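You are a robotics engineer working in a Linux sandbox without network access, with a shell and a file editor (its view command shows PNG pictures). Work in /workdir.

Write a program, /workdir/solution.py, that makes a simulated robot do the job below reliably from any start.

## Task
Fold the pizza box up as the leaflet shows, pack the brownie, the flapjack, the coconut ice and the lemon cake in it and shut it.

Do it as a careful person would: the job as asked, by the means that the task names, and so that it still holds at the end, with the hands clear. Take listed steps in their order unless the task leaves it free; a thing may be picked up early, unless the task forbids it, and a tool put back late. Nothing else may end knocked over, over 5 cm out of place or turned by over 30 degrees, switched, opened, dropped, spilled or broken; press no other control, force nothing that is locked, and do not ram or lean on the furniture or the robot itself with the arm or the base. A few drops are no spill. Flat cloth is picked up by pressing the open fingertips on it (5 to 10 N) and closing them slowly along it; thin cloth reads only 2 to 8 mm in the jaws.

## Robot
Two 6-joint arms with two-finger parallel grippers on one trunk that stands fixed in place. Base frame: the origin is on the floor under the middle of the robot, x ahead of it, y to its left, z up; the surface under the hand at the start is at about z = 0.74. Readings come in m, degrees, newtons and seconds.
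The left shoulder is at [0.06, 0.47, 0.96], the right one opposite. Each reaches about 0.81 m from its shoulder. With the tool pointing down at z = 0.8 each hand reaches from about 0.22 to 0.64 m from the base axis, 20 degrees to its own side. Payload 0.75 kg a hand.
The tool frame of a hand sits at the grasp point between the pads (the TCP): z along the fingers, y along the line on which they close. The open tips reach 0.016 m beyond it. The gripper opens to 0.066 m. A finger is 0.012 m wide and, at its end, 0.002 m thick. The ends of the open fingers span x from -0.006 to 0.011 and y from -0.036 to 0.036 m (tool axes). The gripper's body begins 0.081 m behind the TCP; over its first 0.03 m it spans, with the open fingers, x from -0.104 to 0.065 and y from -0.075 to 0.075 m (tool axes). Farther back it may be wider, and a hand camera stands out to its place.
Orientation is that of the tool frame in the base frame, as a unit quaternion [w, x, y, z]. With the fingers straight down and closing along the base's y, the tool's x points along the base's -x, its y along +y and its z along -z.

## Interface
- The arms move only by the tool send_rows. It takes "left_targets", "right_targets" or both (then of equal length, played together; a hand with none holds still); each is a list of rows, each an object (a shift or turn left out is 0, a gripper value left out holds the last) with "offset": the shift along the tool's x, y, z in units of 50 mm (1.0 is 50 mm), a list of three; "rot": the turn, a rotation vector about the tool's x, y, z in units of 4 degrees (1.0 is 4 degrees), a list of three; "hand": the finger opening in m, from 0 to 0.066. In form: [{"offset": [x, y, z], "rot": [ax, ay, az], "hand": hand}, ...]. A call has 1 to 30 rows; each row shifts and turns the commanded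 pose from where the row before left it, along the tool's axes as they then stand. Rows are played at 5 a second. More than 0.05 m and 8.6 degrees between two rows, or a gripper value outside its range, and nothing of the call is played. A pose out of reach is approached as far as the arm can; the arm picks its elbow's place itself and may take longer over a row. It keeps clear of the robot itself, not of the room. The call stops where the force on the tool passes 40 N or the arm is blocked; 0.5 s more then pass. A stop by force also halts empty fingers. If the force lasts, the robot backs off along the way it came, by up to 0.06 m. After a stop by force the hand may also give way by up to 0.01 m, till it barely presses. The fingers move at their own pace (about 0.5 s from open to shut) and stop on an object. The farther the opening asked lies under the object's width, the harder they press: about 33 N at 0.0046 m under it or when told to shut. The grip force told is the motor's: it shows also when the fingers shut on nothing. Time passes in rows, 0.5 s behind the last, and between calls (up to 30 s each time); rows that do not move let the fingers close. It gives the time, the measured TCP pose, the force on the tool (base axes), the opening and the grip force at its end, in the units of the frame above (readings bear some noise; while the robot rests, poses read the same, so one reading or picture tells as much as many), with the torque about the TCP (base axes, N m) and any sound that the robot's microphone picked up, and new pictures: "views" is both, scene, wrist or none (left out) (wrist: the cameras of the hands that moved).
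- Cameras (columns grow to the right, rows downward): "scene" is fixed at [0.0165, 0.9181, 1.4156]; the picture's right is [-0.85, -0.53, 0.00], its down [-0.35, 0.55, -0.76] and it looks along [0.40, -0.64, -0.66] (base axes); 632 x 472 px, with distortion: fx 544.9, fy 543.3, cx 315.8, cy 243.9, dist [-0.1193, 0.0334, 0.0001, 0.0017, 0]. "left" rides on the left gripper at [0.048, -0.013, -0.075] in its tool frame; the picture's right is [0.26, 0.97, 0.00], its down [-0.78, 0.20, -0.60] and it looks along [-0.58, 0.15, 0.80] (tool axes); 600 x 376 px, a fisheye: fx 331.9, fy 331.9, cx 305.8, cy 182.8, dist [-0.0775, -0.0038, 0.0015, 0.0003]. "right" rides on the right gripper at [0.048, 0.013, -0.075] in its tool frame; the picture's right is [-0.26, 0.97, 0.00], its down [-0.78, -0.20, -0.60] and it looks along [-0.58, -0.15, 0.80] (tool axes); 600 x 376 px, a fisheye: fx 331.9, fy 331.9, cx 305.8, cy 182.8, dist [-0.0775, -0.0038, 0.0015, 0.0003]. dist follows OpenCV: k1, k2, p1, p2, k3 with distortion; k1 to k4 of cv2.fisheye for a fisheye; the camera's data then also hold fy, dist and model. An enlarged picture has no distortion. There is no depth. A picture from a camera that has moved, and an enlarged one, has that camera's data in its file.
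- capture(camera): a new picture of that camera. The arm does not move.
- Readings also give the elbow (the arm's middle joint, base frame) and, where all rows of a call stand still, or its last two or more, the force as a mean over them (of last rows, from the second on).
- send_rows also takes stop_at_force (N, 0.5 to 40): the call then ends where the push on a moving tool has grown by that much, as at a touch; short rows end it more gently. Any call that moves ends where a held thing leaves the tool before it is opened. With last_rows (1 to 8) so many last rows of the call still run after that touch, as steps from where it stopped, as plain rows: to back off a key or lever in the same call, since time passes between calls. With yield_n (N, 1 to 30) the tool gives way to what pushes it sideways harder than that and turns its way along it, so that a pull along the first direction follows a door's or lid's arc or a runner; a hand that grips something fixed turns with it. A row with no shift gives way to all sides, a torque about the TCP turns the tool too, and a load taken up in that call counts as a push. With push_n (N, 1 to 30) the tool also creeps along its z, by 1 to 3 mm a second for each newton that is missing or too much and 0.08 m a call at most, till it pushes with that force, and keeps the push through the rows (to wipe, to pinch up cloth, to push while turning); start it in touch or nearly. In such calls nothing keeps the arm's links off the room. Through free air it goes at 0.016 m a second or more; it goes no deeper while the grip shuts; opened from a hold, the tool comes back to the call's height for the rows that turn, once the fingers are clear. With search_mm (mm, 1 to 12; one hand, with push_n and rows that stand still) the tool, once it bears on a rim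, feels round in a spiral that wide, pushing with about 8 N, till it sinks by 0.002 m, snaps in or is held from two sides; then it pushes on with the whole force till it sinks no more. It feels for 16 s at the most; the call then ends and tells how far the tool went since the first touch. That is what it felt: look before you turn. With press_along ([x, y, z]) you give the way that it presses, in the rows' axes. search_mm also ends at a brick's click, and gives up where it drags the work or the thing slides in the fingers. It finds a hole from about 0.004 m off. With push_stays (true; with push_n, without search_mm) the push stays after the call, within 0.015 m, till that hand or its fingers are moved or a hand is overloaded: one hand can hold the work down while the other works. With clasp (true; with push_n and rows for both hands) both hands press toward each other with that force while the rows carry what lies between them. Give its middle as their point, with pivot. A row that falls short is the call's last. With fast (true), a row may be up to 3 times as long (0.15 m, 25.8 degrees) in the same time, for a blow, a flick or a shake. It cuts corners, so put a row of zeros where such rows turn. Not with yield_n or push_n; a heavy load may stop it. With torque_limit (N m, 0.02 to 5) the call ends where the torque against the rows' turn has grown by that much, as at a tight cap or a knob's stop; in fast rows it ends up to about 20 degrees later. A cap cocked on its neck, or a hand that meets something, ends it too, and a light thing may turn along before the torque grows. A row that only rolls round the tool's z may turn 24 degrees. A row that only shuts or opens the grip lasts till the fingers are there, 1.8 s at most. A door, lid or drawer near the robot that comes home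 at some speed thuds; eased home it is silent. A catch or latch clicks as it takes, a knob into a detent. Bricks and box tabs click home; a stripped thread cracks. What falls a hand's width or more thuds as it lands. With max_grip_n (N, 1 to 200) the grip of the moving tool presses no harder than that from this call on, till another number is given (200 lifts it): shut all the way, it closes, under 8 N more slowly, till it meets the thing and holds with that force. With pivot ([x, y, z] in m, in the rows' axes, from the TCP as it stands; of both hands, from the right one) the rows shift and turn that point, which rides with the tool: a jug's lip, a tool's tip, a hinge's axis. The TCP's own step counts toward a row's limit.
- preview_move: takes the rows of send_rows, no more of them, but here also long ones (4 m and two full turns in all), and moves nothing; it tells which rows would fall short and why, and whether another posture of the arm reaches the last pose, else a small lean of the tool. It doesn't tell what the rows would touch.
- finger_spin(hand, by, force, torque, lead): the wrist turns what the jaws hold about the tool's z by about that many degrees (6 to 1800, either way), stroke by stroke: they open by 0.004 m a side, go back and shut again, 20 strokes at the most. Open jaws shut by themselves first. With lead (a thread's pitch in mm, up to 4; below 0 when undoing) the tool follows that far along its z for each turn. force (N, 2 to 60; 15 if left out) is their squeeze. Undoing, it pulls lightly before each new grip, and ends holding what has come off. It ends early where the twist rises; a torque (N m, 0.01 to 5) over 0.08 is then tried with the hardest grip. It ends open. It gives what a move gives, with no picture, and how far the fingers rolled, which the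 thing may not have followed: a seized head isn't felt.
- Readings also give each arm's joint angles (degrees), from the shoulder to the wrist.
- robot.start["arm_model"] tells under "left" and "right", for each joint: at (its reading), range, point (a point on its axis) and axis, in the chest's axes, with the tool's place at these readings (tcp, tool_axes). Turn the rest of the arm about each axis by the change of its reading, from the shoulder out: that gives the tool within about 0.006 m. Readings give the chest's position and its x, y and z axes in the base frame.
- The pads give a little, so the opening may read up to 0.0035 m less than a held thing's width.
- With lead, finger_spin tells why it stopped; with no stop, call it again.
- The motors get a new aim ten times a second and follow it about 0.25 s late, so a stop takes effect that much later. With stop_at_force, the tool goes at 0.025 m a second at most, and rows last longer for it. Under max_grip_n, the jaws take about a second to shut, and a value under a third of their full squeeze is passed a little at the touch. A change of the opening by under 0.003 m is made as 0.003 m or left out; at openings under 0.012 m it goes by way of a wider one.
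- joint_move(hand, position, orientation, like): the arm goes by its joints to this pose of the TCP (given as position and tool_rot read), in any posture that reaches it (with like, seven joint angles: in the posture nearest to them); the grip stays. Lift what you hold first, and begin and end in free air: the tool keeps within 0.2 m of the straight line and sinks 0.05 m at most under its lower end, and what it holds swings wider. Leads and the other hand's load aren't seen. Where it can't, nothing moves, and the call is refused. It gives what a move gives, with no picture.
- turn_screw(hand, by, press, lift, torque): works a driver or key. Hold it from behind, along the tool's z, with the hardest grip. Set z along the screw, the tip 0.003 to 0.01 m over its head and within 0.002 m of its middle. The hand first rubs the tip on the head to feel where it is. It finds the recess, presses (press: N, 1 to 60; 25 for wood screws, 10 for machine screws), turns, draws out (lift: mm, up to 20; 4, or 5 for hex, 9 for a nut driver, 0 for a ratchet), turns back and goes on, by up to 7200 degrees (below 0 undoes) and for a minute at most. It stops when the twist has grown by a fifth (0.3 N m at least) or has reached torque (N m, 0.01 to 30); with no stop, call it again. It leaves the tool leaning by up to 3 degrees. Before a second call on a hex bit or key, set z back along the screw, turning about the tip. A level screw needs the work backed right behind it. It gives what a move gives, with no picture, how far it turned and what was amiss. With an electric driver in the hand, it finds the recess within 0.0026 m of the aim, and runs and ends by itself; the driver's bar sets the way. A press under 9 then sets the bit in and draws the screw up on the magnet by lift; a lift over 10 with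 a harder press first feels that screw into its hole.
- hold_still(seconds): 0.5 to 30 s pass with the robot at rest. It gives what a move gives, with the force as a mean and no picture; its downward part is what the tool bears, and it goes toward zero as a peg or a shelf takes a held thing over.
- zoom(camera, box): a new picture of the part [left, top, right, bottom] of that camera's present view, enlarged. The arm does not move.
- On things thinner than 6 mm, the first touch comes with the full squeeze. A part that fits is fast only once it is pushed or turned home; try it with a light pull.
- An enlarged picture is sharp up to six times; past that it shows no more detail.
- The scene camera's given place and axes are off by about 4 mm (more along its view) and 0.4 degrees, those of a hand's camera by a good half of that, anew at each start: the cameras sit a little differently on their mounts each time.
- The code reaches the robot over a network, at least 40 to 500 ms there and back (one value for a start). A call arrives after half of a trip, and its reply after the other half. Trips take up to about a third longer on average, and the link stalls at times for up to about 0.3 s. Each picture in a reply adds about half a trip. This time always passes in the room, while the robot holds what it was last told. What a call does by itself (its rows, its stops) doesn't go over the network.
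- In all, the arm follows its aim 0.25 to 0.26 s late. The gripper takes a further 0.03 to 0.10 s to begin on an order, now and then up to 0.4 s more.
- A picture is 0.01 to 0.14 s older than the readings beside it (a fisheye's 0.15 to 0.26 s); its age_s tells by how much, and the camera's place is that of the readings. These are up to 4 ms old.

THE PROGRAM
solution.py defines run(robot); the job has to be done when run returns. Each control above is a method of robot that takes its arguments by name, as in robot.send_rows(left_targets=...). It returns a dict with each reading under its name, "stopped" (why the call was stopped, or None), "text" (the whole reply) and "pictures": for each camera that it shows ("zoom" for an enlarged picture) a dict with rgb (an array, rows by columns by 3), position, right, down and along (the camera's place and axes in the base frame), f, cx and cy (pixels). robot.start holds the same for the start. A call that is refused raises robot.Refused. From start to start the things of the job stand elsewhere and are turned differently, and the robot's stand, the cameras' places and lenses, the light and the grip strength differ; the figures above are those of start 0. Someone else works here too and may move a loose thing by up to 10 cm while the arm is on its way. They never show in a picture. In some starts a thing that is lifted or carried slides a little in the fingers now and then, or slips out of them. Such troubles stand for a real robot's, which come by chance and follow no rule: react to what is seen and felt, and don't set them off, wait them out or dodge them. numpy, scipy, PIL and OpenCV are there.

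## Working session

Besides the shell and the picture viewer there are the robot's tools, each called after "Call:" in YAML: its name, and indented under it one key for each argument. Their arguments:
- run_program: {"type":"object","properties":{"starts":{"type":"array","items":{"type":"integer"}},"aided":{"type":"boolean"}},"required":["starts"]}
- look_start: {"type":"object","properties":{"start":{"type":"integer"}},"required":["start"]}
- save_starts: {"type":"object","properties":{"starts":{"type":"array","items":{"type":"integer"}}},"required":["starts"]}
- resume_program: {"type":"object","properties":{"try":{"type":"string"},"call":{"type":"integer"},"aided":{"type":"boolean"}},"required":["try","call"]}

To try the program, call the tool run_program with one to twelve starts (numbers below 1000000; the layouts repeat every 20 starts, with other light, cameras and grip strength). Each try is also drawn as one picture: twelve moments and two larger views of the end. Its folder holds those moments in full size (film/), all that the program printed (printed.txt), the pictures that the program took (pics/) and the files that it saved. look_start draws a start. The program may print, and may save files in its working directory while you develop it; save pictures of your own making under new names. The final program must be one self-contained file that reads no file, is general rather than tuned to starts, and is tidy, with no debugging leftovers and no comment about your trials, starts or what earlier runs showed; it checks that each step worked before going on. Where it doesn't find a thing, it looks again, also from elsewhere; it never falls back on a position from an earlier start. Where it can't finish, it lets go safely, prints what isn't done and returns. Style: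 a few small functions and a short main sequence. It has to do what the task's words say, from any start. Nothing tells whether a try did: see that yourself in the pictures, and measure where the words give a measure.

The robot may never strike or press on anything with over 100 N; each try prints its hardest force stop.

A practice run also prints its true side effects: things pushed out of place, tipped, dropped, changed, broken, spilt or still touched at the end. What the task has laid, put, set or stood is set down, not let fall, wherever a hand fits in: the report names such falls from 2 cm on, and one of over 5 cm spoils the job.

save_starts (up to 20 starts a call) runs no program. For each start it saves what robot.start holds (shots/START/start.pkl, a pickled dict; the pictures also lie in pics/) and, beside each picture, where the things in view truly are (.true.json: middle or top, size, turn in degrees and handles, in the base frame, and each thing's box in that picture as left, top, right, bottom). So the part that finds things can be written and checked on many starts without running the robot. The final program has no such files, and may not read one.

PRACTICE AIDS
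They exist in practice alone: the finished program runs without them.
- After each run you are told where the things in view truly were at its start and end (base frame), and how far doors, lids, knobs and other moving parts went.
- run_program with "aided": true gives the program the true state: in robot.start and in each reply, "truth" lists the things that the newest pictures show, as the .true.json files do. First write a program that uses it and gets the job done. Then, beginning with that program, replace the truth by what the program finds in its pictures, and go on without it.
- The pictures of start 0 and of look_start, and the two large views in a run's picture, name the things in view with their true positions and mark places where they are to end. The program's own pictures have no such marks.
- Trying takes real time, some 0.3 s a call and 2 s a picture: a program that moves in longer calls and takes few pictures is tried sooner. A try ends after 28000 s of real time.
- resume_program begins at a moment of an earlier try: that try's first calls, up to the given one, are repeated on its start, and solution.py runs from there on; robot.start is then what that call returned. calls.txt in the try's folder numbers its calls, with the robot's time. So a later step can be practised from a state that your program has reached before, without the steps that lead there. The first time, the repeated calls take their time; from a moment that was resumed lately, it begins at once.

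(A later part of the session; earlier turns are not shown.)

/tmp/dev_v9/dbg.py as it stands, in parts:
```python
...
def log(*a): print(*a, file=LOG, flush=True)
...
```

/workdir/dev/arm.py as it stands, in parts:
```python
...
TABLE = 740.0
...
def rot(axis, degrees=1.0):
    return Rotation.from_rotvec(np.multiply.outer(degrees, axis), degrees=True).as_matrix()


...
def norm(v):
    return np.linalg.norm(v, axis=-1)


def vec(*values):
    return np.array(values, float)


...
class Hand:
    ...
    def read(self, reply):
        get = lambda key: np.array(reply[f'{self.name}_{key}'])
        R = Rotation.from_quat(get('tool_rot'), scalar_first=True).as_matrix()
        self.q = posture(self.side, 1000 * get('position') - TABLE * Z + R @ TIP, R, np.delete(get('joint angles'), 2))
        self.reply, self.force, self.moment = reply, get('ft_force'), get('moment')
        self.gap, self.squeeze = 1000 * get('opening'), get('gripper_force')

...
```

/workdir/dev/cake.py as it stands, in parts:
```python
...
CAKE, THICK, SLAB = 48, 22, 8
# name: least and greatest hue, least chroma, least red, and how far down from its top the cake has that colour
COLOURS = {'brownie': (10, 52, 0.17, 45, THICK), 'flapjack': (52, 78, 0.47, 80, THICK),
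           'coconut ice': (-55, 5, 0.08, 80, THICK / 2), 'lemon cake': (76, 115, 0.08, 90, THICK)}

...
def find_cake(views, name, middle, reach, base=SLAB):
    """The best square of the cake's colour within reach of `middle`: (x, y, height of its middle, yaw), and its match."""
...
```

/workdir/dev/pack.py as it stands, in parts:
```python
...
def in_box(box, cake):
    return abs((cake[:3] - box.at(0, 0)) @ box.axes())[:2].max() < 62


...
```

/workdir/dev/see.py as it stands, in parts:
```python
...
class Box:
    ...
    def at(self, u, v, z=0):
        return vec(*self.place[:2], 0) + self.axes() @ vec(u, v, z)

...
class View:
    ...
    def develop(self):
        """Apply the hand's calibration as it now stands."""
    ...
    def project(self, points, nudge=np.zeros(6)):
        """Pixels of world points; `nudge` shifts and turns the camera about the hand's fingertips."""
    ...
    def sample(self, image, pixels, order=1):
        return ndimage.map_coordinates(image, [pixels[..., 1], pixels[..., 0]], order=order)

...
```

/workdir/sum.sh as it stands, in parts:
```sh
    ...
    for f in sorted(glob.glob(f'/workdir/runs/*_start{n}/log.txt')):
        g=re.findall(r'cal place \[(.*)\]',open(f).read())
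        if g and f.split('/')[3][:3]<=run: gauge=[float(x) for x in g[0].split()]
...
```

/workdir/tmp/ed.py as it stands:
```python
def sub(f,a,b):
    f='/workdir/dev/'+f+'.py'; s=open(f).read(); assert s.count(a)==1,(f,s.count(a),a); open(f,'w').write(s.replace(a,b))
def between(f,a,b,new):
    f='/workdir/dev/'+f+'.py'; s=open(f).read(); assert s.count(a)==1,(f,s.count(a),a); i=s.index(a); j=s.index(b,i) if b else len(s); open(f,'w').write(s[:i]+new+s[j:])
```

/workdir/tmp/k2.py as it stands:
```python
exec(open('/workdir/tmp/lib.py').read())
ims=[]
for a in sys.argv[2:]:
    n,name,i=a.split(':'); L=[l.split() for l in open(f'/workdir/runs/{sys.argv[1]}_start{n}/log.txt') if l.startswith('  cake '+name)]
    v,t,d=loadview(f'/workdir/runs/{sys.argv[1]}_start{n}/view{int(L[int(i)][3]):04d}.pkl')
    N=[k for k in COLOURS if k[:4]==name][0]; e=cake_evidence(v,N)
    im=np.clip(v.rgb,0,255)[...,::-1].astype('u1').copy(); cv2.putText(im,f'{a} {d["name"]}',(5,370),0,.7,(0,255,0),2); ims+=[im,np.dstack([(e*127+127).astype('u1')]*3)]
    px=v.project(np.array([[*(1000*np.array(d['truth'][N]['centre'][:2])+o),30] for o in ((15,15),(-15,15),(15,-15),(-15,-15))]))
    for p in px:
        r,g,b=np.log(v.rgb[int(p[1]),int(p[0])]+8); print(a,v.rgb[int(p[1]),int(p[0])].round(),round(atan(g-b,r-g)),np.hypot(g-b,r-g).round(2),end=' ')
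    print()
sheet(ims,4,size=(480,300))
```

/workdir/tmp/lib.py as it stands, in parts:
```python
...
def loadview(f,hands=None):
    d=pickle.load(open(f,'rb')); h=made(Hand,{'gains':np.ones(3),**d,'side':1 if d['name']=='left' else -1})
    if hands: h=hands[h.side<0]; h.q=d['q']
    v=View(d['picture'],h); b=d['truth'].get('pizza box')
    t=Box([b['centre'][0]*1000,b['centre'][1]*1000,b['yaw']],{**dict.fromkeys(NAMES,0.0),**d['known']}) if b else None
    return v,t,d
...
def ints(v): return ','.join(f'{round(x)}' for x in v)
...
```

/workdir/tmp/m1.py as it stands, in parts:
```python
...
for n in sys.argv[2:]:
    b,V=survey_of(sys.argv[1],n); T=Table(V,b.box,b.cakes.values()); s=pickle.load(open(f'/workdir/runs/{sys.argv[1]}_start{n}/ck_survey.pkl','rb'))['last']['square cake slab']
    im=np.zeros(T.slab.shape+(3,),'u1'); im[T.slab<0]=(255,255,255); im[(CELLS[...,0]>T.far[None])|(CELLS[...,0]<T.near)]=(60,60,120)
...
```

View /workdir/tmp/a.png

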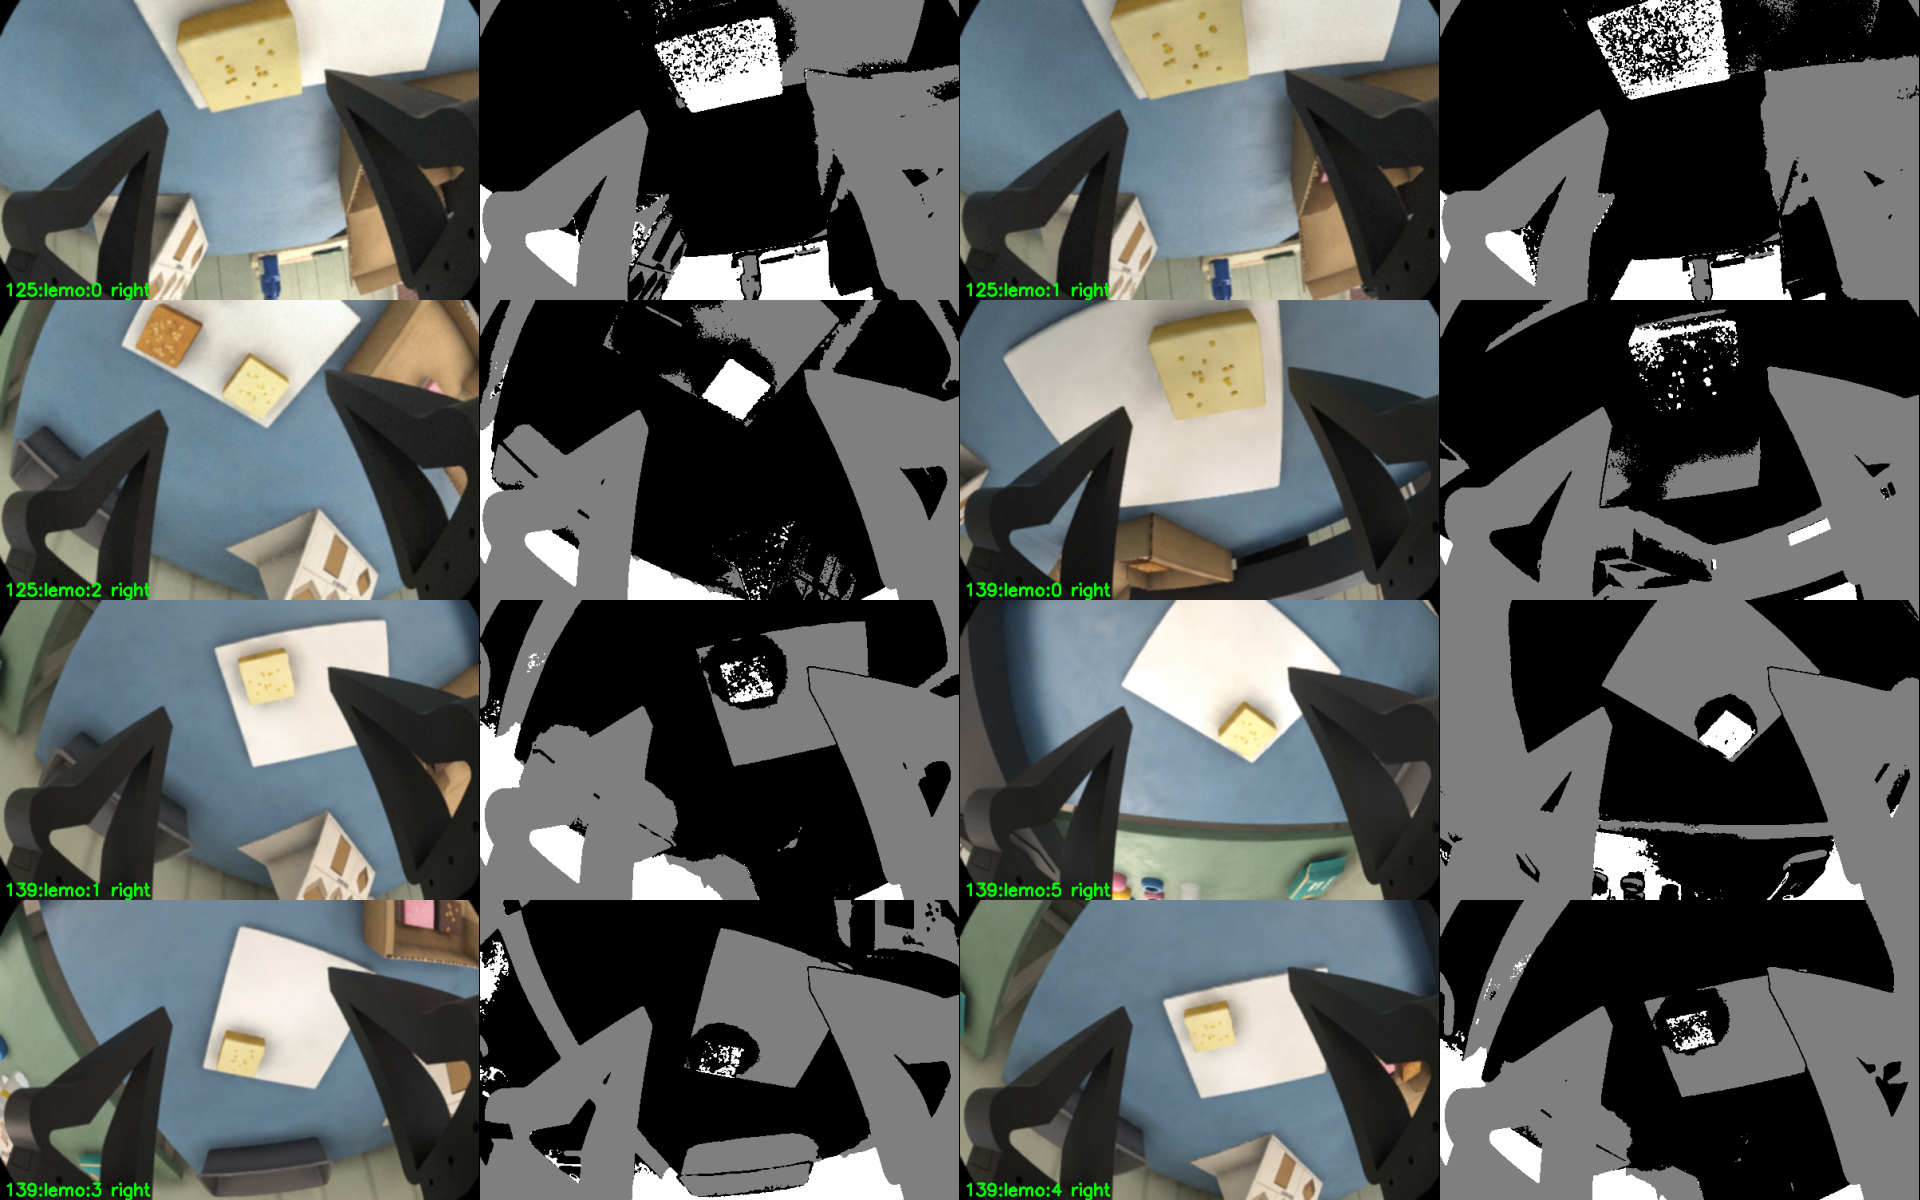

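```bash
cd /workdir/tmp; sed -n 125,250p ../dev/see.py; cat ../dev/cal.py; cat k1.py; cat viz.py
```

```text
    def develop(self):
        """Apply the hand's calibration as it now stands."""
        self.eye, self.axes = self.hand.camera(self.q, self.hand.offsets, self.hand.mount_error)
        raw, smooth = self.picture['rgb'], lambda image: cv2.GaussianBlur(np.float32(image), (0, 0), 0.7)
        burnt = raw > 251
        self.rgb = smooth(raw * np.where(burnt.sum(2, keepdims=True) > 1, 1, self.hand.gains))
        self.contrast = self.rgb[..., 0] + 20 * smooth(burnt[..., 0]) - self.rgb[..., 2]
        self.warmth = self.contrast / (self.rgb.sum(2) + 60)
        self.kind = np.float32(self.warmth > 0.08) - np.float32(self.warmth < -0.04)

    def balance(self):
        """Take the camera's colour cast from the table, if the picture shows enough of it."""
        table = self.rgb[(self.kind < 0) & (self.rgb[..., 1] > 70)]
        if len(table) > 25000:
            gains = self.hand.gains * TABLE_COLOUR / np.median(table, 0)
            self.hand.gains = gains / gains.mean()
            self.develop()
        return self

    def project(self, points, nudge=np.zeros(6)):
        """Pixels of world points; `nudge` shifts and turns the camera about the hand's fingertips."""
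        pivot = self.eye + self.axes @ vec(0, 30, 100)
        d = ((points - pivot - nudge[:3]) @ rot(nudge[3:]) + pivot - self.eye) @ self.axes
        r, c = norm(d[..., :2]) + 1e-9, self.picture
        t = np.minimum(np.arctan2(r, d[..., 2]), 1.5)
        t = t * np.polyval([*c['dist'][3::-1], 1], t * t) / r
        return d[..., :2] * t[..., None] * (c['f'], c['fy']) + (c['cx'], c['cy'])

    def sample(self, image, pixels, order=1):
        return ndimage.map_coordinates(image, [pixels[..., 1], pixels[..., 0]], order=order)

    def agreement(self, box):
        """How many points of the box's silhouette have card just inside and table just outside, and how many have not."""
        _, p, away = box.outline(self.eye)
        blur = norm(p - self.eye)[:, None] / 160
        deep, inside, outside, beyond = (self.sample(self.kind, self.project(p + (s + np.sign(s) * blur) * away), 0)
                                         for s in (-3, -1.5, 1.5, 3))
        return np.sum((inside > 0) & (outside < 0)), np.sum((deep < 0) & (inside < 0) | (outside > 0) & (beyond > 0))

    def score(self, box):
        return np.subtract(*self.agreement(box))

    def search(self, box, reach, spin):
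        """The box at the best of a grid of places around its own."""
        _, p, away = box.outline(self.eye)
        steps = np.arange(-reach, reach + 1, 10.0)
        shifts = np.stack(np.meshgrid(steps, steps, [0]), -1).reshape(-1, 1, 3)
        centre, best = box.at(0, 0), (-np.inf, 0)
        for turn in np.arange(-spin, spin + 1, 3.0):
            inside, outside = (self.sample(self.kind, self.project(
                (p[::4] + s * away[::4] - centre) @ rot(Z, turn).T + centre + shifts), 0) for s in (-9, 9))
            scores = np.sum((inside > 0) & (outside < 0), 1) - 0.5 * np.sum((inside < 0) | (outside > 0), 1)
            if scores.max() > best[0]:
                best = scores.max(), vec(*shifts[scores.argmax(), 0, :2], turn)
        return Box(box.place + best[1], box.folds)

    def edge_offsets(self, pixels, normals, reach):
        """Distances along the normals to the nearest change from card to table (NaN where there is none)."""
        steps = np.arange(-reach - 3, reach + 3.1, 0.5)
        line = pixels[:, None] + steps[:, None] * normals[:, None]
        contrast, kind = self.sample(self.contrast, line), self.sample(self.kind, line, 0)
        slope = contrast[:, 4:-8] - contrast[:, 8:-4]
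        strength = np.where((kind[:, :-12] > 0) & (kind[:, 12:] < 0), slope, 0) * (1 - 0.3 * abs(steps[6:-6]) / reach)
        rows, best = np.arange(len(pixels)), np.clip(strength.argmax(1), 1, slope.shape[1] - 2)
        before, at, after = (slope[rows, best + k] for k in (-1, 0, 1))
        fine = np.clip(0.5 * (before - after) / np.minimum(before - 2 * at + after, -1e-3), -1, 1)
        return np.where(strength[rows, best] > 10, steps[6:-6][best] + 0.5 * fine, np.nan)

    def fit(self, box, place_sd, camera_sd, fold_sd):
        """Fit the box's place, its folds and the camera to the silhouette.

        Returns the fitted box, the camera's nudge, the covariance and the number of edge points that agree."""
        names = list(fold_sd)
        sd = np.r_[np.repeat(place_sd, (2, 1)), np.repeat(camera_sd, 3), [fold_sd[name] for name in names]]
        x = np.zeros(len(sd))
        model = lambda x: Box(box.place + x[:3], {**box.folds, **{n: box.folds[n] + d for n, d in zip(names, x[9:])}})
        for reach in (30, 20, 12, 7, 4, 3):
            which, p, away = model(x).outline(self.eye)
            pixels = self.project(p, x[3:9])
            normals = self.project(p + away, x[3:9]) - pixels
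            normals /= norm(normals)[:, None] + 1e-9
            offsets = self.edge_offsets(pixels, normals, reach)
            which, pixels, normals, offsets = (a[np.isfinite(offsets)] for a in (which, pixels, normals, offsets))
            J = np.transpose([np.sum((self.project(model(y).edges(self.eye, which)[0], y[3:9]) - pixels) * normals, 1)
                              for y in x + 1e-4 * np.eye(len(x))]) / 1e-4
            step, scale = np.zeros(len(x)), max(0.6, reach / 6)
            for _ in range(10):
                weight = 0.3 / (scale ** 2 + (offsets - J @ step) ** 2)
                information = J.T @ (J * weight[:, None]) + np.diag(sd ** -2.0)
                step = np.linalg.solve(information, J.T @ (weight * offsets) - x / sd ** 2)
            x = x + step
        return model(x), x[3:9], np.linalg.inv(information), np.sum(abs(offsets - J @ step) < 1.2)

    def refold(self, box, name, doubt):
        """The box with one fold at the angle, near its own, that matches the picture best."""
        trials = [(box.bent({name: box.folds[name] + change}), change)
                  for change in np.arange(-3 * doubt, 3 * doubt + 1, 4) if box.folds[name] + change > -20]
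        return max(trials, key=lambda trial: self.score(trial[0]) - (trial[1] / doubt) ** 2)[0]

    def match(self, guess, doubts):
        """The box near `guess` that fits the picture best, and how unsure its folds then are."""
        seen = self.fit(guess, (8, 3), (0.5, 0.15), {})[0]
        for name in (name for name, doubt in doubts.items() if doubt > 8):
            seen = self.refold(seen, name, doubts[name])
        seen, _, covariance, _ = self.fit(seen, (8, 3), (0.5, 0.15), doubts)
        return seen, dict(zip(doubts, np.sqrt(np.diag(covariance)[9:])))

    def follow(self, box, reach=60, spin=12):
        """Bring the box's place and folds up to date, if the picture shows it well; tells whether it does."""
        guesses = [(guess, 5) for guess in box.guesses()]
        found = [self.search(guess, reach, spin) for guess, _ in guesses]
        guesses += [(guess, 0) for guess in found if norm((guess.place - box.place) * (1, 1, 3)) > 11]
        for least_doubt, tolerance in ((2, 0.12), (9, 0.3)):
            doubts = {name: max(least_doubt, box.doubts.get(name, 0)) for name in NAMES if box.folds[name] > 5 or name in box.doubts}
            fits = [(*self.match(guess, doubts), favour) for guess, favour in guesses]
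            seen, doubts, _ = max(fits, key=lambda fit: self.score(fit[0]) + fit[2])
            agreeing, against = self.agreement(seen)
            if agreeing >= 30 and against <= tolerance * agreeing:
                box.place, box.folds, box.outcomes = seen.place, seen.folds, []
                box.doubts = {name: max(3.5, doubts[name]) for name in box.doubts}
                return True
        return False


# ------------------------------------------------------------------ calibration
# Viewpoints: x and y from the box's middle, z, then yaw, lean and the direction of the lean.
SURVEY = {'left': [(-100, 110, 170, 0, 0, 0), (-40, 220, 130, -90, 0, 0), (-10, 320, 150, -120, 20, 90),
                   (-50, 100, 120, -90, 35, 0), (20, 100, 120, -90, 35, 180), (-50, 0, 130, 0, 30, 90),
                   (-50, 40, 130, 90, 10, 90), (-50, 200, 140, 90, 30, 90), (-80, 260, 140, 0, 25, -90)],
          'right': [(-80, -250, 200, 60, 10, -110), (-40, -260, 130, 90, 0, 0), (-80, -170, 130, 0, 30, -90),
                    (-50, -150, 130, -90, 40, -110), (0, -220, 150, 130, 20, 180), (-120, -220, 140, 45, 20, 0)]}
LEAFLET_SLOPE = 0.36


def look_from(hand, box, p, R):
    """Look from p or near it: within reach, and no farther out than the blank shows the table to be clear."""
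    points = p + hull(OPEN) @ R.T
    p[0] = max(240, p[0] - max(0, np.max(points[:, 0] - LEAFLET_SLOPE * points[:, 2]) - max(450, box.place[0] + 100)))
    spots = np.linspace(p, vec(min(p[0], 330), 380 * hand.side, p[2]), 20)
    hand.travel(spots[np.minimum(slack(posture(hand.side, spots, R)), 6).argmax()], R, OPEN)
    return hand.look().balance()


def sighting(view, box):
    """The camera's pose in the box frame, measured in one picture of the flat blank, with its covariance."""
    _, nudge, covariance, support = view.fit(box, (0.01, 0.01), (20, 5), {})
    pivot, R = view.eye + view.axes @ vec(0, 30, 100) + nudge[:3], rot(nudge[3:]) @ view.axes
    noise = covariance[3:9, 3:9] + np.diag(np.repeat([0.9, 0.2], 3) ** 2)
    B = box.axes()
    return view, (pivot - box.at(0, 0)) @ B, B.T @ R, np.linalg.inv(np.linalg.cholesky(noise)), support


def adjust(hands, box, sightings):
    """Find the joint offsets, camera mounts and box place that explain the sightings; returns their misfits."""
    def misfits(x):
        B, errors = rot(Z, x[2]), []
        for view, pivot, R, whiten, _ in sightings:
            eye, axes = view.hand.camera(view.q, *x[3:].reshape(2, 2, 6)[hands.index(view.hand)])
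            shift = B @ pivot + vec(*x[:2], 0) - eye - axes @ vec(0, 30, 100)
            errors.append(whiten @ np.r_[shift, rotvec(B @ R @ axes.T)])
        return np.reshape(errors, (-1, 6))

    sd = np.tile(np.repeat([2.5, 2.5, 0.3], (6, 3, 3)), 2)
    x = np.r_[box.place, np.ravel([(hand.offsets, hand.mount_error) for hand in hands])]
    x = least_squares(lambda x: np.r_[misfits(x).ravel(), x[3:] / sd], x, loss='soft_l1', f_scale=2, ftol=1e-4).x
    box.place = x[:3]
    for hand, (offsets, mount_error) in zip(hands, x[3:].reshape(2, 2, 6)):
        hand.offsets, hand.mount_error = offsets, mount_error
    return norm(misfits(x))


def calibrate(hands):
    """Find the flat blank and use it as a target for both arms and their cameras; returns it and the pictures."""
    for y in (240, 140, 340):
        for hand in hands:
            hand.offsets, hand.mount_error = np.zeros(6), np.zeros(6)
        hands[0].travel(vec(270, y, 260), tool(0), OPEN)
        views, sightings, misfits = [hands[0].look().balance()], [], vec()
        box = views[0].search(Box((350, 200, 0)), 200, 45)
        for hand in hands:
            for x, y, z, *attitude in SURVEY[hand.name]:
                with suppress(Stopped):
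                    views.append(look_from(hand, box, box.at(0, 0) + (x, y, z), tool(*attitude)))
                    best = max((sighting(views[-1], seen) for seen in (box, views[-1].search(box, 50, 9))), key=lambda s: s[-1])
                    sightings += [best] * int(best[-1] > 40)
                    misfits = adjust(hands, box, sightings)
            hand.park()
        if np.sum(misfits < 6) >= 13:
            return box, views
    raise Trouble('the flat box is not to be seen clearly')


# cakes offline: survey (S) and close views (C), with extra exposure
exec(open('/workdir/tmp/lib.py').read())
from multiprocessing import Pool
def bright(v,k):
    v.picture={**v.picture,'rgb':np.clip(v.picture['rgb']*k,0,255).astype('u1')}; v.develop(); return v
def err(c,t): return f"{c[0]-1000*t['centre'][0]:.0f},{c[1]-1000*t['centre'][1]:.0f},{(c[3]-t['yaw']+45)%90-45:.0f}"
def one(a):
    d,target=a
    F=sorted(glob.glob(d+'/view*.pkl')); raw=[loadview(f) for f in F[10:19]]
    last=raw[-1][2]; h=raw[-1][0].hand; h.gains=np.ones(3); V=[]
    for v,_,dd in raw: v.hand=h; v.develop(); V.append(v)
    level=np.median(np.concatenate([v.picture['rgb'][(v.kind<0)&(v.rgb[...,1]>70)][:,1] for v in V[:4]])); k=target/level if target else 1
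    for v in V: bright(v,k).balance()
    for v in V: v.develop()
    T=last['truth']; s=f'{d[-12:]} k{k:.2f} '
    if 'S' in sys.argv[1]:
        surest = max((find_cake(V, name, (430, -150), 260) for name in list(COLOURS)[:3]), key=lambda found: found[1])[0]
        for name in COLOURS:
            c,m=find_cake(V,name,surest,150); s+=f' | {m:.2f} {err(c,T[name])}'
    if 'C' in sys.argv[1]:
        for l in open(d+'/log.txt'):
            w=l.split()
            if w and w[0]=='cake':
                v,t,dd=loadview(f'{d}/view{int(w[3]):04d}.pkl'); name=[n for n in COLOURS if n[:4]==w[1]][0]
                if dd['name']!='right': continue
                v.hand.gains=h.gains; bright(v,k); tr=dd['truth'][name]; tc=np.r_[1000*np.array(tr['centre'][:2])]
                base=3 if in_box(t,np.r_[tc,0]) else 8
                c,_=find_cake([v],name,tc,150,base); c,m=find_cake([v],name,c,15,base); s+=f' | {name[0]}{base} {m:.2f} {err(c,tr)}'
    return s
D=[d for p in sys.argv[3:] for d in sorted(glob.glob(f'/workdir/runs/{p}')) if not d.endswith('103')]
for s in Pool(2).imap(one,[(d,float(sys.argv[2])) for d in D]): print(s,flush=True)
import numpy as np,cv2,json,glob
HALF=[(0,-198),(30,-198),(32,-201),(64,-201),(66,-198),(82,-198),(84.5,-149.3),(84.5,-142.6),(88.5,-142.6),(88.5,-97),(86.5,-91.6),(86.5,-88.3),(90,-88.3),(90,-147.5),(126,-147.5),(136.5,-127),(136.5,-88.3),(138,-88.3),(138,88.3),(136.5,88.3),(136.5,127),(126,147.5),(90,147.5),(90,88.3),(87,88.3),(87,143),(83,143),(83,150),(91,151.5),(99,156),(108,166),(117,179),(126,196),(126,293),(83,309),(83,316),(78,316),(66.5,358.5),(0,358.5)]
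OUT=np.array(HALF+[(-u,v) for u,v in HALF[::-1]])/1000
def project(p,P):
    d=np.asarray(P)-p['position'];x=d@np.array(p['right']);y=d@np.array(p['down']);z=d@np.array(p['along'])
    k=p.get('dist');m=p.get('model')
    if m=='fisheye':
        r=np.hypot(x,y)+1e-12;t=np.arctan2(r,z);t2=t*t;s=t*(1+t2*(k[0]+t2*(k[1]+t2*(k[2]+t2*k[3]))))/r;a,b=x*s,y*s
    else:
        a,b=x/z,y/z
        if m=='radial':
            r2=a*a+b*b;s=1+r2*(k[0]+r2*(k[1]+r2*k[4]))
            a,b=a*s+2*k[2]*a*b+k[3]*(r2+2*a*a),b*s+k[2]*(r2+2*b*b)+2*k[3]*a*b
    return np.stack([a*p['f']+p['cx'],b*p.get('fy',p['f'])+p['cy']],-1)
def load(fn):
    p=json.load(open(fn.replace('.png','.json')));p={k:(np.array(v) if isinstance(v,list) else v) for k,v in p.items()};p['rgb']=cv2.imread(fn)[:,:,::-1].copy();return p
def dense(poly,step=0.003):
    out=[]
    for a,b in zip(poly[:-1],poly[1:]):
        n=max(1,int(np.linalg.norm(b-a)/step));out+=[a+(b-a)*i/n for i in range(n)]
    return np.array(out)
def world(uv,c,yaw,z=0.743):
    a=np.radians(yaw);return np.stack([c[0]+np.cos(a)*uv[:,0]-np.sin(a)*uv[:,1],c[1]+np.sin(a)*uv[:,0]+np.cos(a)*uv[:,1],np.full(len(uv),z)],-1)
def overlay(p,P,col=(0,0,255),im=None):
    im=p['rgb'][:,:,::-1].copy() if im is None else im
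    for x,y in project(p,P):
        if 0<=x<im.shape[1] and 0<=y<im.shape[0]: im[int(y+.5)%im.shape[0],int(x+.5)%im.shape[1]]=col
    return im
def sheet(ims,cols=3,fn='/workdir/tmp/a.png',size=None):
    h=max(i.shape[0] for i in ims);w=max(i.shape[1] for i in ims)
    if size: w,h=size;ims=[cv2.resize(i,None,fx=min(w/i.shape[1],h/i.shape[0]),fy=min(w/i.shape[1],h/i.shape[0]),interpolation=cv2.INTER_AREA) for i in ims]
    rows=(len(ims)+cols-1)//cols;S=np.zeros((rows*h,cols*w,3),'u1')
    for k,i in enumerate(ims): i=i[:h,:w];S[k//cols*h:k//cols*h+i.shape[0],k%cols*w:k%cols*w+i.shape[1]]=i
    cv2.imwrite(fn,S)
```

```bash
cd /workdir/tmp; cat > k4.py <<'EOF'
# colour statistics of cakes, slab, card
exec(open('/workdir/tmp/lib.py').read())
from multiprocessing import Pool
def one(d):
    out=[]
    txt=open(d+'/log.txt').read(); g=re.findall(r'cal place \[(.*)\]',txt)
    if not g: return out
    g=[float(x) for x in g[0].split()]
    for l in txt.split('\n'):
        w=l.split()
        if w and w[0]=='cake':
            v,t,dd=loadview(f'{d}/view{int(w[3]):04d}.pkl'); name=[n for n in COLOURS if n[:4]==w[1]][0]; tr=dd['truth'][name]
            c=np.r_[1000*np.array(tr['centre'])]-TABLE*Z+vec(g[0],g[1],0); R=rot(Z,tr['yaw'])
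            e=[int(x) for x in w[5][1:].split(',')]
            if w[2]=='seen' and abs(e[2])<5 and norm(vec(*e[:2])-g[:2])<9: c[:2]=[int(x) for x in w[4].split(',')][:2]
            def col(P):
                px=v.project(P); ok=(px[:,0]>2)&(px[:,0]<597)&(px[:,1]>2)&(px[:,1]<373)
                s=np.array([v.sample(v.rgb[...,k],px[ok]) for k in range(3)]).T; raw=np.array([v.sample(v.picture['rgb'][...,k],px[ok],0) for k in range(3)]).T
                s=s[s.max(1)>45] if len(s) else s
                return (np.median(s,0),np.median(raw.max(1))) if len(s)>len(P)*.7 else None
            gr=np.mgrid[-15:16:3,-15:16:3].reshape(2,-1).T
            top=col(np.c_[gr,np.full(len(gr),11)]@R.T+c)
            if top: out.append((d[-12:],int(w[3]),name,'top',*top))
            for a in range(4):
                n=R@rot(Z,90*a)@X
                if n@(v.eye-c-24*n)/norm(v.eye-c-24*n)>0.35:
                    s=col(np.c_[np.full(len(gr),24),gr[:,0],gr[:,1]/5+4]@(R@rot(Z,90*a)).T+c)
                    if s: out.append((d[-12:],int(w[3]),name,'side',*s))
            if c[2]>17:
                sl=dd['truth']['square cake slab']; s=col(np.c_[gr*.3,np.full(len(gr),8)]+vec(*sl['centre'][:2],0)*1000+vec(g[0],g[1],0))
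                if s: out.append((d[-12:],int(w[3]),'slab','top',*s))
            else:
                for uv in ((0,0),(75,0),(-75,0),(0,75)):
                    s=col(np.c_[gr*.15,np.full(len(gr),3)]+t.at(*uv)+vec(g[0],g[1],0))
                    if s: out.append((d[-12:],int(w[3]),'card','top',*s))
    return out
D=[d for p in sys.argv[1:] for d in sorted(glob.glob(f'/workdir/runs/{p}'))]
S=sum(Pool(2).map(one,D),[]); pickle.dump(S,open('col.pkl','wb'))
im=np.full((1000,1000,3),255,'u1'); C={'brownie':(20,40,90),'flapjack':(0,120,255),'coconut ice':(200,80,255),'lemon cake':(0,200,200),'slab':(128,128,128),'card':(0,140,0)}
P=lambda x,y:(int(200+x*900),int(800-y*650))
for x in np.arange(-.2,1,.1): cv2.line(im,P(x,-.3),P(x,1.3),(220,220,220)); cv2.putText(im,f'{x:.1f}',P(x,-.28),0,.5,(0,0,0))
for y in np.arange(-.3,1.3,.1): cv2.line(im,P(-.3,y),P(1,y),(220,220,220)); cv2.putText(im,f'{y:.1f}',P(-.22,y),0,.5,(0,0,0))
for d,n,name,k,c,mx in S:
    r,g,b=np.log(c+8); p=P(r-g,g-b)
    if k=='top': cv2.circle(im,p,3,C[name],-1 if mx<250 else 1)
    else: cv2.drawMarker(im,p,C[name],cv2.MARKER_TILTED_CROSS,7)
cv2.imwrite('a.png',im); print(len(S))
EOF
python3 k4.py '070_*'
```

```text
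416
```

View /workdir/tmp/a.png

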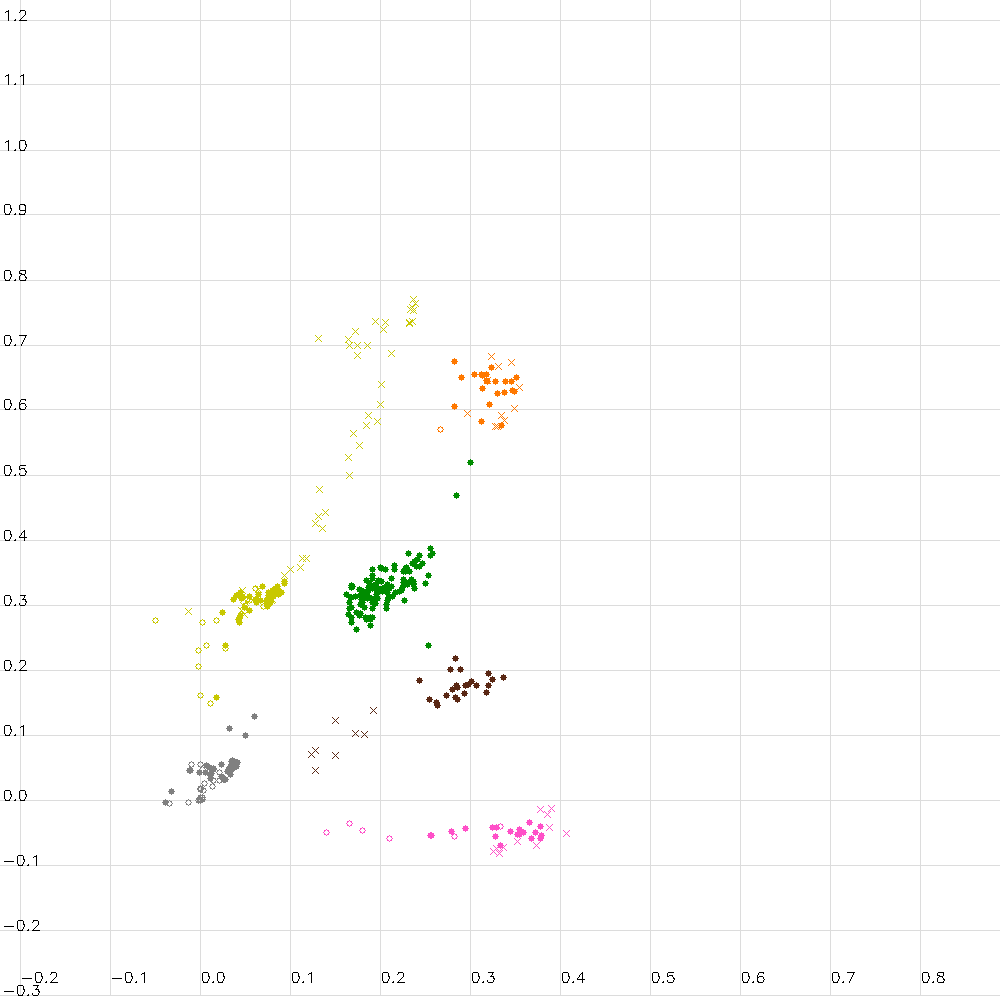

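```bash
cd /workdir/tmp; cat > e.py <<'EOF'
from ed import *
sub('cake',"'lemon cake': (76, 115, 0.08, 90, THICK)","'lemon cake': (69, 115, 0.12, 90, THICK)")
sub('cake',"(10, 52, 0.17, 45, THICK)","(10, 48, 0.17, 45, THICK)")
sub('cake',"(-55, 5, 0.08, 80, THICK / 2)","(-55, 10, 0.1, 80, THICK / 2)")
EOF
python3 e.py; cat > k5.py <<'EOF'
# close views with casts and exposure: list bad ones
exec(open('/workdir/tmp/lib.py').read())
from multiprocessing import Pool
VAR=[(1,0,0),(1,.025,0),(1,-.025,0),(1,0,.04),(1,0,-.04),(1.15,0,0),(.75,0,0)]
def one(d):
    txt=open(d+'/log.txt').read(); g=re.findall(r'cal place \[(.*)\]',txt); out=[]
    if not g: return out
    g=vec(*[float(x) for x in g[0].split()]); seen={}
    for l in txt.split('\n'):
        w=l.split()
        if w and w[0]=='cake':
            v,t,dd=loadview(f'{d}/view{int(w[3]):04d}.pkl'); name=[n for n in COLOURS if n[:4]==w[1]][0]; tr=dd['truth'][name]
            seen[name]=seen.get(name,0)+1
            if seen[name]>5: continue
            tc=1000*np.array(tr['centre'][:2])+g[:2]; base=3 if in_box(t,np.r_[tc,0]) else 8; raw,g0=v.picture['rgb'],v.hand.gains; res=[]
            for k,a,b in VAR:
                v.picture={**v.picture,'rgb':np.clip(raw*float(k),0,255).astype('u1')}; v.hand.gains=g0*np.exp([a,0,-b]); v.develop()
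                c,_=find_cake([v],name,tc,150,base); c,m=find_cake([v],name,c,15,base); res.append((m,*(c[:2]-tc),(c[3]-tr['yaw']+45)%90-45))
            out.append((d[-12:],w[3],name,base,round(v.eye[2]),np.array(res)))
    return out
D=[d for p in sys.argv[1:] for d in sorted(glob.glob(f'/workdir/runs/{p}'))]
S=sum(Pool(2).map(one,D),[])
for name in COLOURS:
  for base in (8,3):
    A=np.array([s[-1] for s in S if s[2]==name and s[3]==base]); print(name,base,len(A),'match min',A[...,0].min(0).round(2).tolist(),'err90',np.percentile(norm(A[...,1:3]),90,axis=0).round().tolist())
for s in S:
    r=s[-1]; bad=(r[:,0]<.35)|(norm(r[:,1:3])>9)|(abs(r[:,3])>9)
    if bad.any(): print(*s[:-1],' '.join(f'{i}:{r[i,0]:.2f}/{ints(r[i,1:])}' for i in np.flatnonzero(bad)))
EOF
time python3 k5.py '070_*'
```

```text
brownie 8 12 match min [0.4, 0.41, 0.39, 0.39, 0.41, 0.46, 0.45] err90 [8.0, 8.0, 8.0, 8.0, 8.0, 8.0, 8.0]
brownie 3 11 match min [0.29, 0.33, 0.26, 0.26, 0.31, 0.27, 0.37] err90 [14.0, 14.0, 14.0, 14.0, 14.0, 17.0, 15.0]
flapjack 8 13 match min [0.64, 0.65, 0.64, 0.66, 0.61, 0.64, 0.63] err90 [9.0, 9.0, 9.0, 9.0, 9.0, 9.0, 9.0]
flapjack 3 11 match min [0.42, 0.42, 0.41, 0.43, 0.39, 0.32, 0.42] err90 [15.0, 16.0, 15.0, 18.0, 15.0, 17.0, 16.0]
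coconut ice 8 14 match min [0.66, 0.68, 0.64, 0.61, 0.68, 0.59, 0.66] err90 [8.0, 7.0, 8.0, 8.0, 8.0, 7.0, 7.0]
coconut ice 3 12 match min [0.51, 0.52, 0.46, 0.49, 0.53, 0.03, 0.49] err90 [8.0, 8.0, 8.0, 8.0, 8.0, 8.0, 8.0]
lemon cake 8 30 match min [0.1, 0.08, 0.11, 0.12, 0.09, 0.11, 0.1] err90 [10.0, 10.0, 10.0, 10.0, 10.0, 10.0, 8.0]
lemon cake 3 9 match min [0.28, 0.14, 0.35, 0.34, 0.17, 0.03, 0.27] err90 [23.0, 14.0, 23.0, 23.0, 23.0, 23.0, 23.0]
070_start103 920 flapjack 8 105 0:0.64/9,-3,0 1:0.65/9,-3,0 2:0.64/9,-3,0 3:0.66/9,-3,0 4:0.61/9,-3,0 5:0.65/9,-2,2 6:0.63/9,-3,0
070_start103 934 flapjack 3 143 0:0.42/-3,15,2 1:0.42/-3,15,2 2:0.41/-3,15,0 3:0.43/-3,15,2 4:0.39/-3,15,0 5:0.38/-2,11,-1 6:0.42/-3,15,0
070_start103 990 lemon cake 3 154 0:0.49/-1,14,-1 1:0.48/-1,14,-1 2:0.49/-1,14,-1 3:0.49/-1,14,-1 4:0.48/-1,14,-1 5:0.47/-1,14,-1 6:0.52/-1,14,0
070_start118 860 lemon cake 3 153 0:0.52/0,5,16 1:0.51/0,5,16 2:0.53/0,6,17 3:0.52/0,6,17 4:0.51/0,5,16 5:0.07/-3,0,0 6:0.53/1,8,24
070_start118 885 coconut ice 3 152 5:0.03/-3,-2,-2
070_start118 911 flapjack 3 153 0:0.44/0,9,18 1:0.43/15,6,0 2:0.44/-1,9,12 3:0.50/17,7,0 5:0.36/15,6,0
070_start118 936 brownie 3 152 0:0.29/-1,17,-2 1:0.33/-1,18,-2 2:0.26/-1,16,-4 3:0.26/-1,17,-4 4:0.31/-1,17,-2 5:0.27/-1,17,-2 6:0.37/-1,15,-2
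070_start122 895 brownie 3 148 1:0.44/1,9,-3 2:0.41/1,9,-3 3:0.41/1,9,-3 4:0.45/1,9,-3 6:0.48/0,10,-4
070_start122 931 flapjack 3 156 3:0.46/3,9,2 6:0.49/2,18,4
070_start122 956 coconut ice 3 152 0:0.54/1,9,0 1:0.54/1,9,0 2:0.53/1,9,0 3:0.50/1,9,0 4:0.55/1,10,2 5:0.49/1,9,0 6:0.53/2,10,4
070_start122 983 lemon cake 3 151 0:0.55/2,12,2 1:0.55/2,12,2 2:0.55/2,12,2 3:0.55/2,12,2 4:0.55/2,12,2 5:0.54/2,12,2 6:0.56/2,13,2
070_start127 1073 coconut ice 3 153 2:0.49/2,-1,11 5:0.21/-1,-5,4
070_start127 1088 lemon cake 8 112 0:0.69/-5,-9,-3 1:0.69/-5,-9,-2 2:0.71/-5,-9,-3 3:0.65/-5,-9,-3 4:0.68/-5,-10,-2 5:0.69/-5,-9,-3
070_start127 1091 lemon cake 8 112 0:0.68/-5,-10,-2 1:0.68/-4,-9,2 2:0.72/-5,-10,-2 3:0.60/-5,-10,-2 4:0.67/-4,-9,2 5:0.68/-5,-10,-2 6:0.68/-5,-10,-2
070_start127 1095 lemon cake 8 111 0:0.69/-6,-9,-2 1:0.68/-5,-9,-3 2:0.70/-6,-9,-2 3:0.62/-5,-9,-3 4:0.68/-5,-9,-3 5:0.69/-6,-9,-2
070_start127 1099 lemon cake 8 113 0:0.70/-6,-10,-2 1:0.69/-4,-9,2 2:0.73/-6,-10,-2 3:0.62/-6,-10,-2 4:0.69/-5,-9,2 5:0.69/-6,-10,-2 6:0.69/-5,-10,-2
070_start127 1141 brownie 3 148 0:0.46/0,10,0 1:0.48/0,10,0 2:0.45/0,10,0 4:0.49/0,10,0 6:0.49/0,10,0
070_start130 982 brownie 3 151 0:0.38/1,10,-1 1:0.40/1,10,0 2:0.36/1,10,-1 3:0.36/1,10,-1 4:0.41/1,10,2 5:0.37/2,2,14 6:0.41/2,13,-2
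070_start130 1009 coconut ice 3 149 5:0.15/-2,-3,-1
070_start130 1038 flapjack 3 148 0:0.44/4,6,20 1:0.45/4,6,20 2:0.44/2,12,0 3:0.47/4,6,22 4:0.41/3,13,-1 5:0.32/13,1,10 6:0.46/2,12,0
070_start130 1067 lemon cake 3 149 0:0.33/0,-1,4 1:0.32/-1,-2,-1 2:0.35/1,0,6 4:0.25/-1,-2,0 5:0.03/-1,-2,0 6:0.43/1,11,4
070_start132 923 brownie 3 150 4:0.47/-3,6,-14
070_start132 1038 flapjack 3 153 0:0.53/0,15,2 1:0.53/0,15,2 2:0.53/0,15,0 3:0.54/0,15,2 4:0.50/0,15,0 5:0.46/0,14,2 6:0.54/0,15,0
070_start133 912 flapjack 8 112 0:0.74/9,1,0 1:0.74/9,1,0 2:0.74/9,1,0 3:0.75/9,1,0 4:0.72/9,1,0 5:0.74/9,1,0
070_start133 925 flapjack 3 153 0:0.53/6,8,30 1:0.52/7,9,38 2:0.54/5,7,28 3:0.51/9,13,-36 4:0.53/5,7,27 5:0.48/6,10,39 6:0.56/3,15,-2
070_start133 950 brownie 3 155 0:0.31/1,11,2 1:0.33/1,11,4 2:0.30/1,11,2 3:0.30/1,11,2 4:0.34/1,11,4 5:0.29/1,11,2 6:0.38/1,12,2
070_start133 964 lemon cake 8 111 0:0.76/10,1,2 1:0.76/10,1,2 2:0.77/10,1,2 3:0.68/10,1,2 4:0.76/10,1,2 5:0.76/10,1,2 6:0.76/10,1,2
070_start133 976 lemon cake 3 149 0:0.60/4,13,2 1:0.59/5,13,2 2:0.60/4,13,3 3:0.60/4,13,3 4:0.59/4,13,2 5:0.59/4,12,2 6:0.60/4,13,2
070_start133 988 coconut ice 8 126 0:0.80/10,2,2 1:0.80/10,2,2 2:0.79/10,2,2 3:0.76/10,2,2 4:0.81/10,2,2 5:0.80/10,2,2 6:0.80/10,2,2
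070_start135 889 lemon cake 8 112 5:0.59/-5,1,-12
070_start135 904 lemon cake 3 150 0:0.28/-59,-12,36 1:0.14/-1,0,1 2:0.38/-60,-4,19 3:0.34/-60,-9,25 4:0.17/-59,-15,44 5:0.47/-57,8,34 6:0.27/-59,-12,36
070_start135 928 coconut ice 3 149 5:0.12/-1,0,1
070_start135 965 flapjack 3 147 0:0.58/1,10,2 1:0.59/1,10,2 2:0.57/1,10,2 3:0.57/1,10,3 4:0.53/1,10,2 5:0.56/2,17,2 6:0.53/1,10,2
070_start135 1004 brownie 3 154 0:0.35/-3,13,-1 1:0.39/-3,14,0 2:0.31/-3,14,-1 3:0.31/-3,14,-1 4:0.37/-3,14,0 5:0.32/-3,17,-1 6:0.39/-3,14,0
070_start136 944 lemon cake 3 154 3:0.50/5,8,18 4:0.25/1,2,0 5:0.08/1,2,0 6:0.34/6,11,28
070_start136 994 flapjack 3 151 0:0.54/3,17,10 1:0.53/2,16,6 2:0.55/3,17,10 3:0.53/1,18,11 4:0.52/3,17,10 5:0.54/3,19,16 6:0.49/3,16,6
070_start136 1018 brownie 3 150 0:0.39/3,14,-3 1:0.41/3,13,-3 2:0.37/3,14,-4 3:0.37/3,14,-4 4:0.39/2,13,3 5:0.36/3,13,-3 6:0.42/3,14,-3
070_start137 863 lemon cake 3 153 0:0.51/6,7,29 1:0.51/3,12,-2 2:0.52/6,7,28 3:0.52/6,7,28 4:0.51/3,13,-1 5:0.50/2,11,0 6:0.53/3,13,-2
070_start137 917 flapjack 3 151 0:0.53/0,10,6 1:0.50/-1,10,5 2:0.56/1,9,5 3:0.51/21,5,-2 4:0.58/1,9,2 5:0.41/-1,10,5 6:0.56/1,9,4
070_start139 927 brownie 3 150 0:0.39/4,7,26 1:0.41/4,7,26 2:0.38/4,6,24 3:0.37/4,6,24 4:0.42/4,7,26 5:0.37/3,5,19 6:0.45/1,15,0
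070_start139 1006 lemon cake 8 265 0:0.10/1,1,4 1:0.08/0,-1,2 2:0.11/1,1,2 3:0.12/3,2,5 4:0.09/1,0,5 5:0.11/2,2,6 6:0.10/1,1,4
real	2m9.609s
user	3m57.856s
sys	0m0.424s
```

```bash
cd /workdir/tmp; python3 k2.py 070 135:lemo:-1 130:lemo:-1 118:lemo:-1 136:lemo:-1 118:brow:-1 135:coco:-1 133:flap:-1 139:brow:-1 >/dev/null
```

```text
(no output)
```

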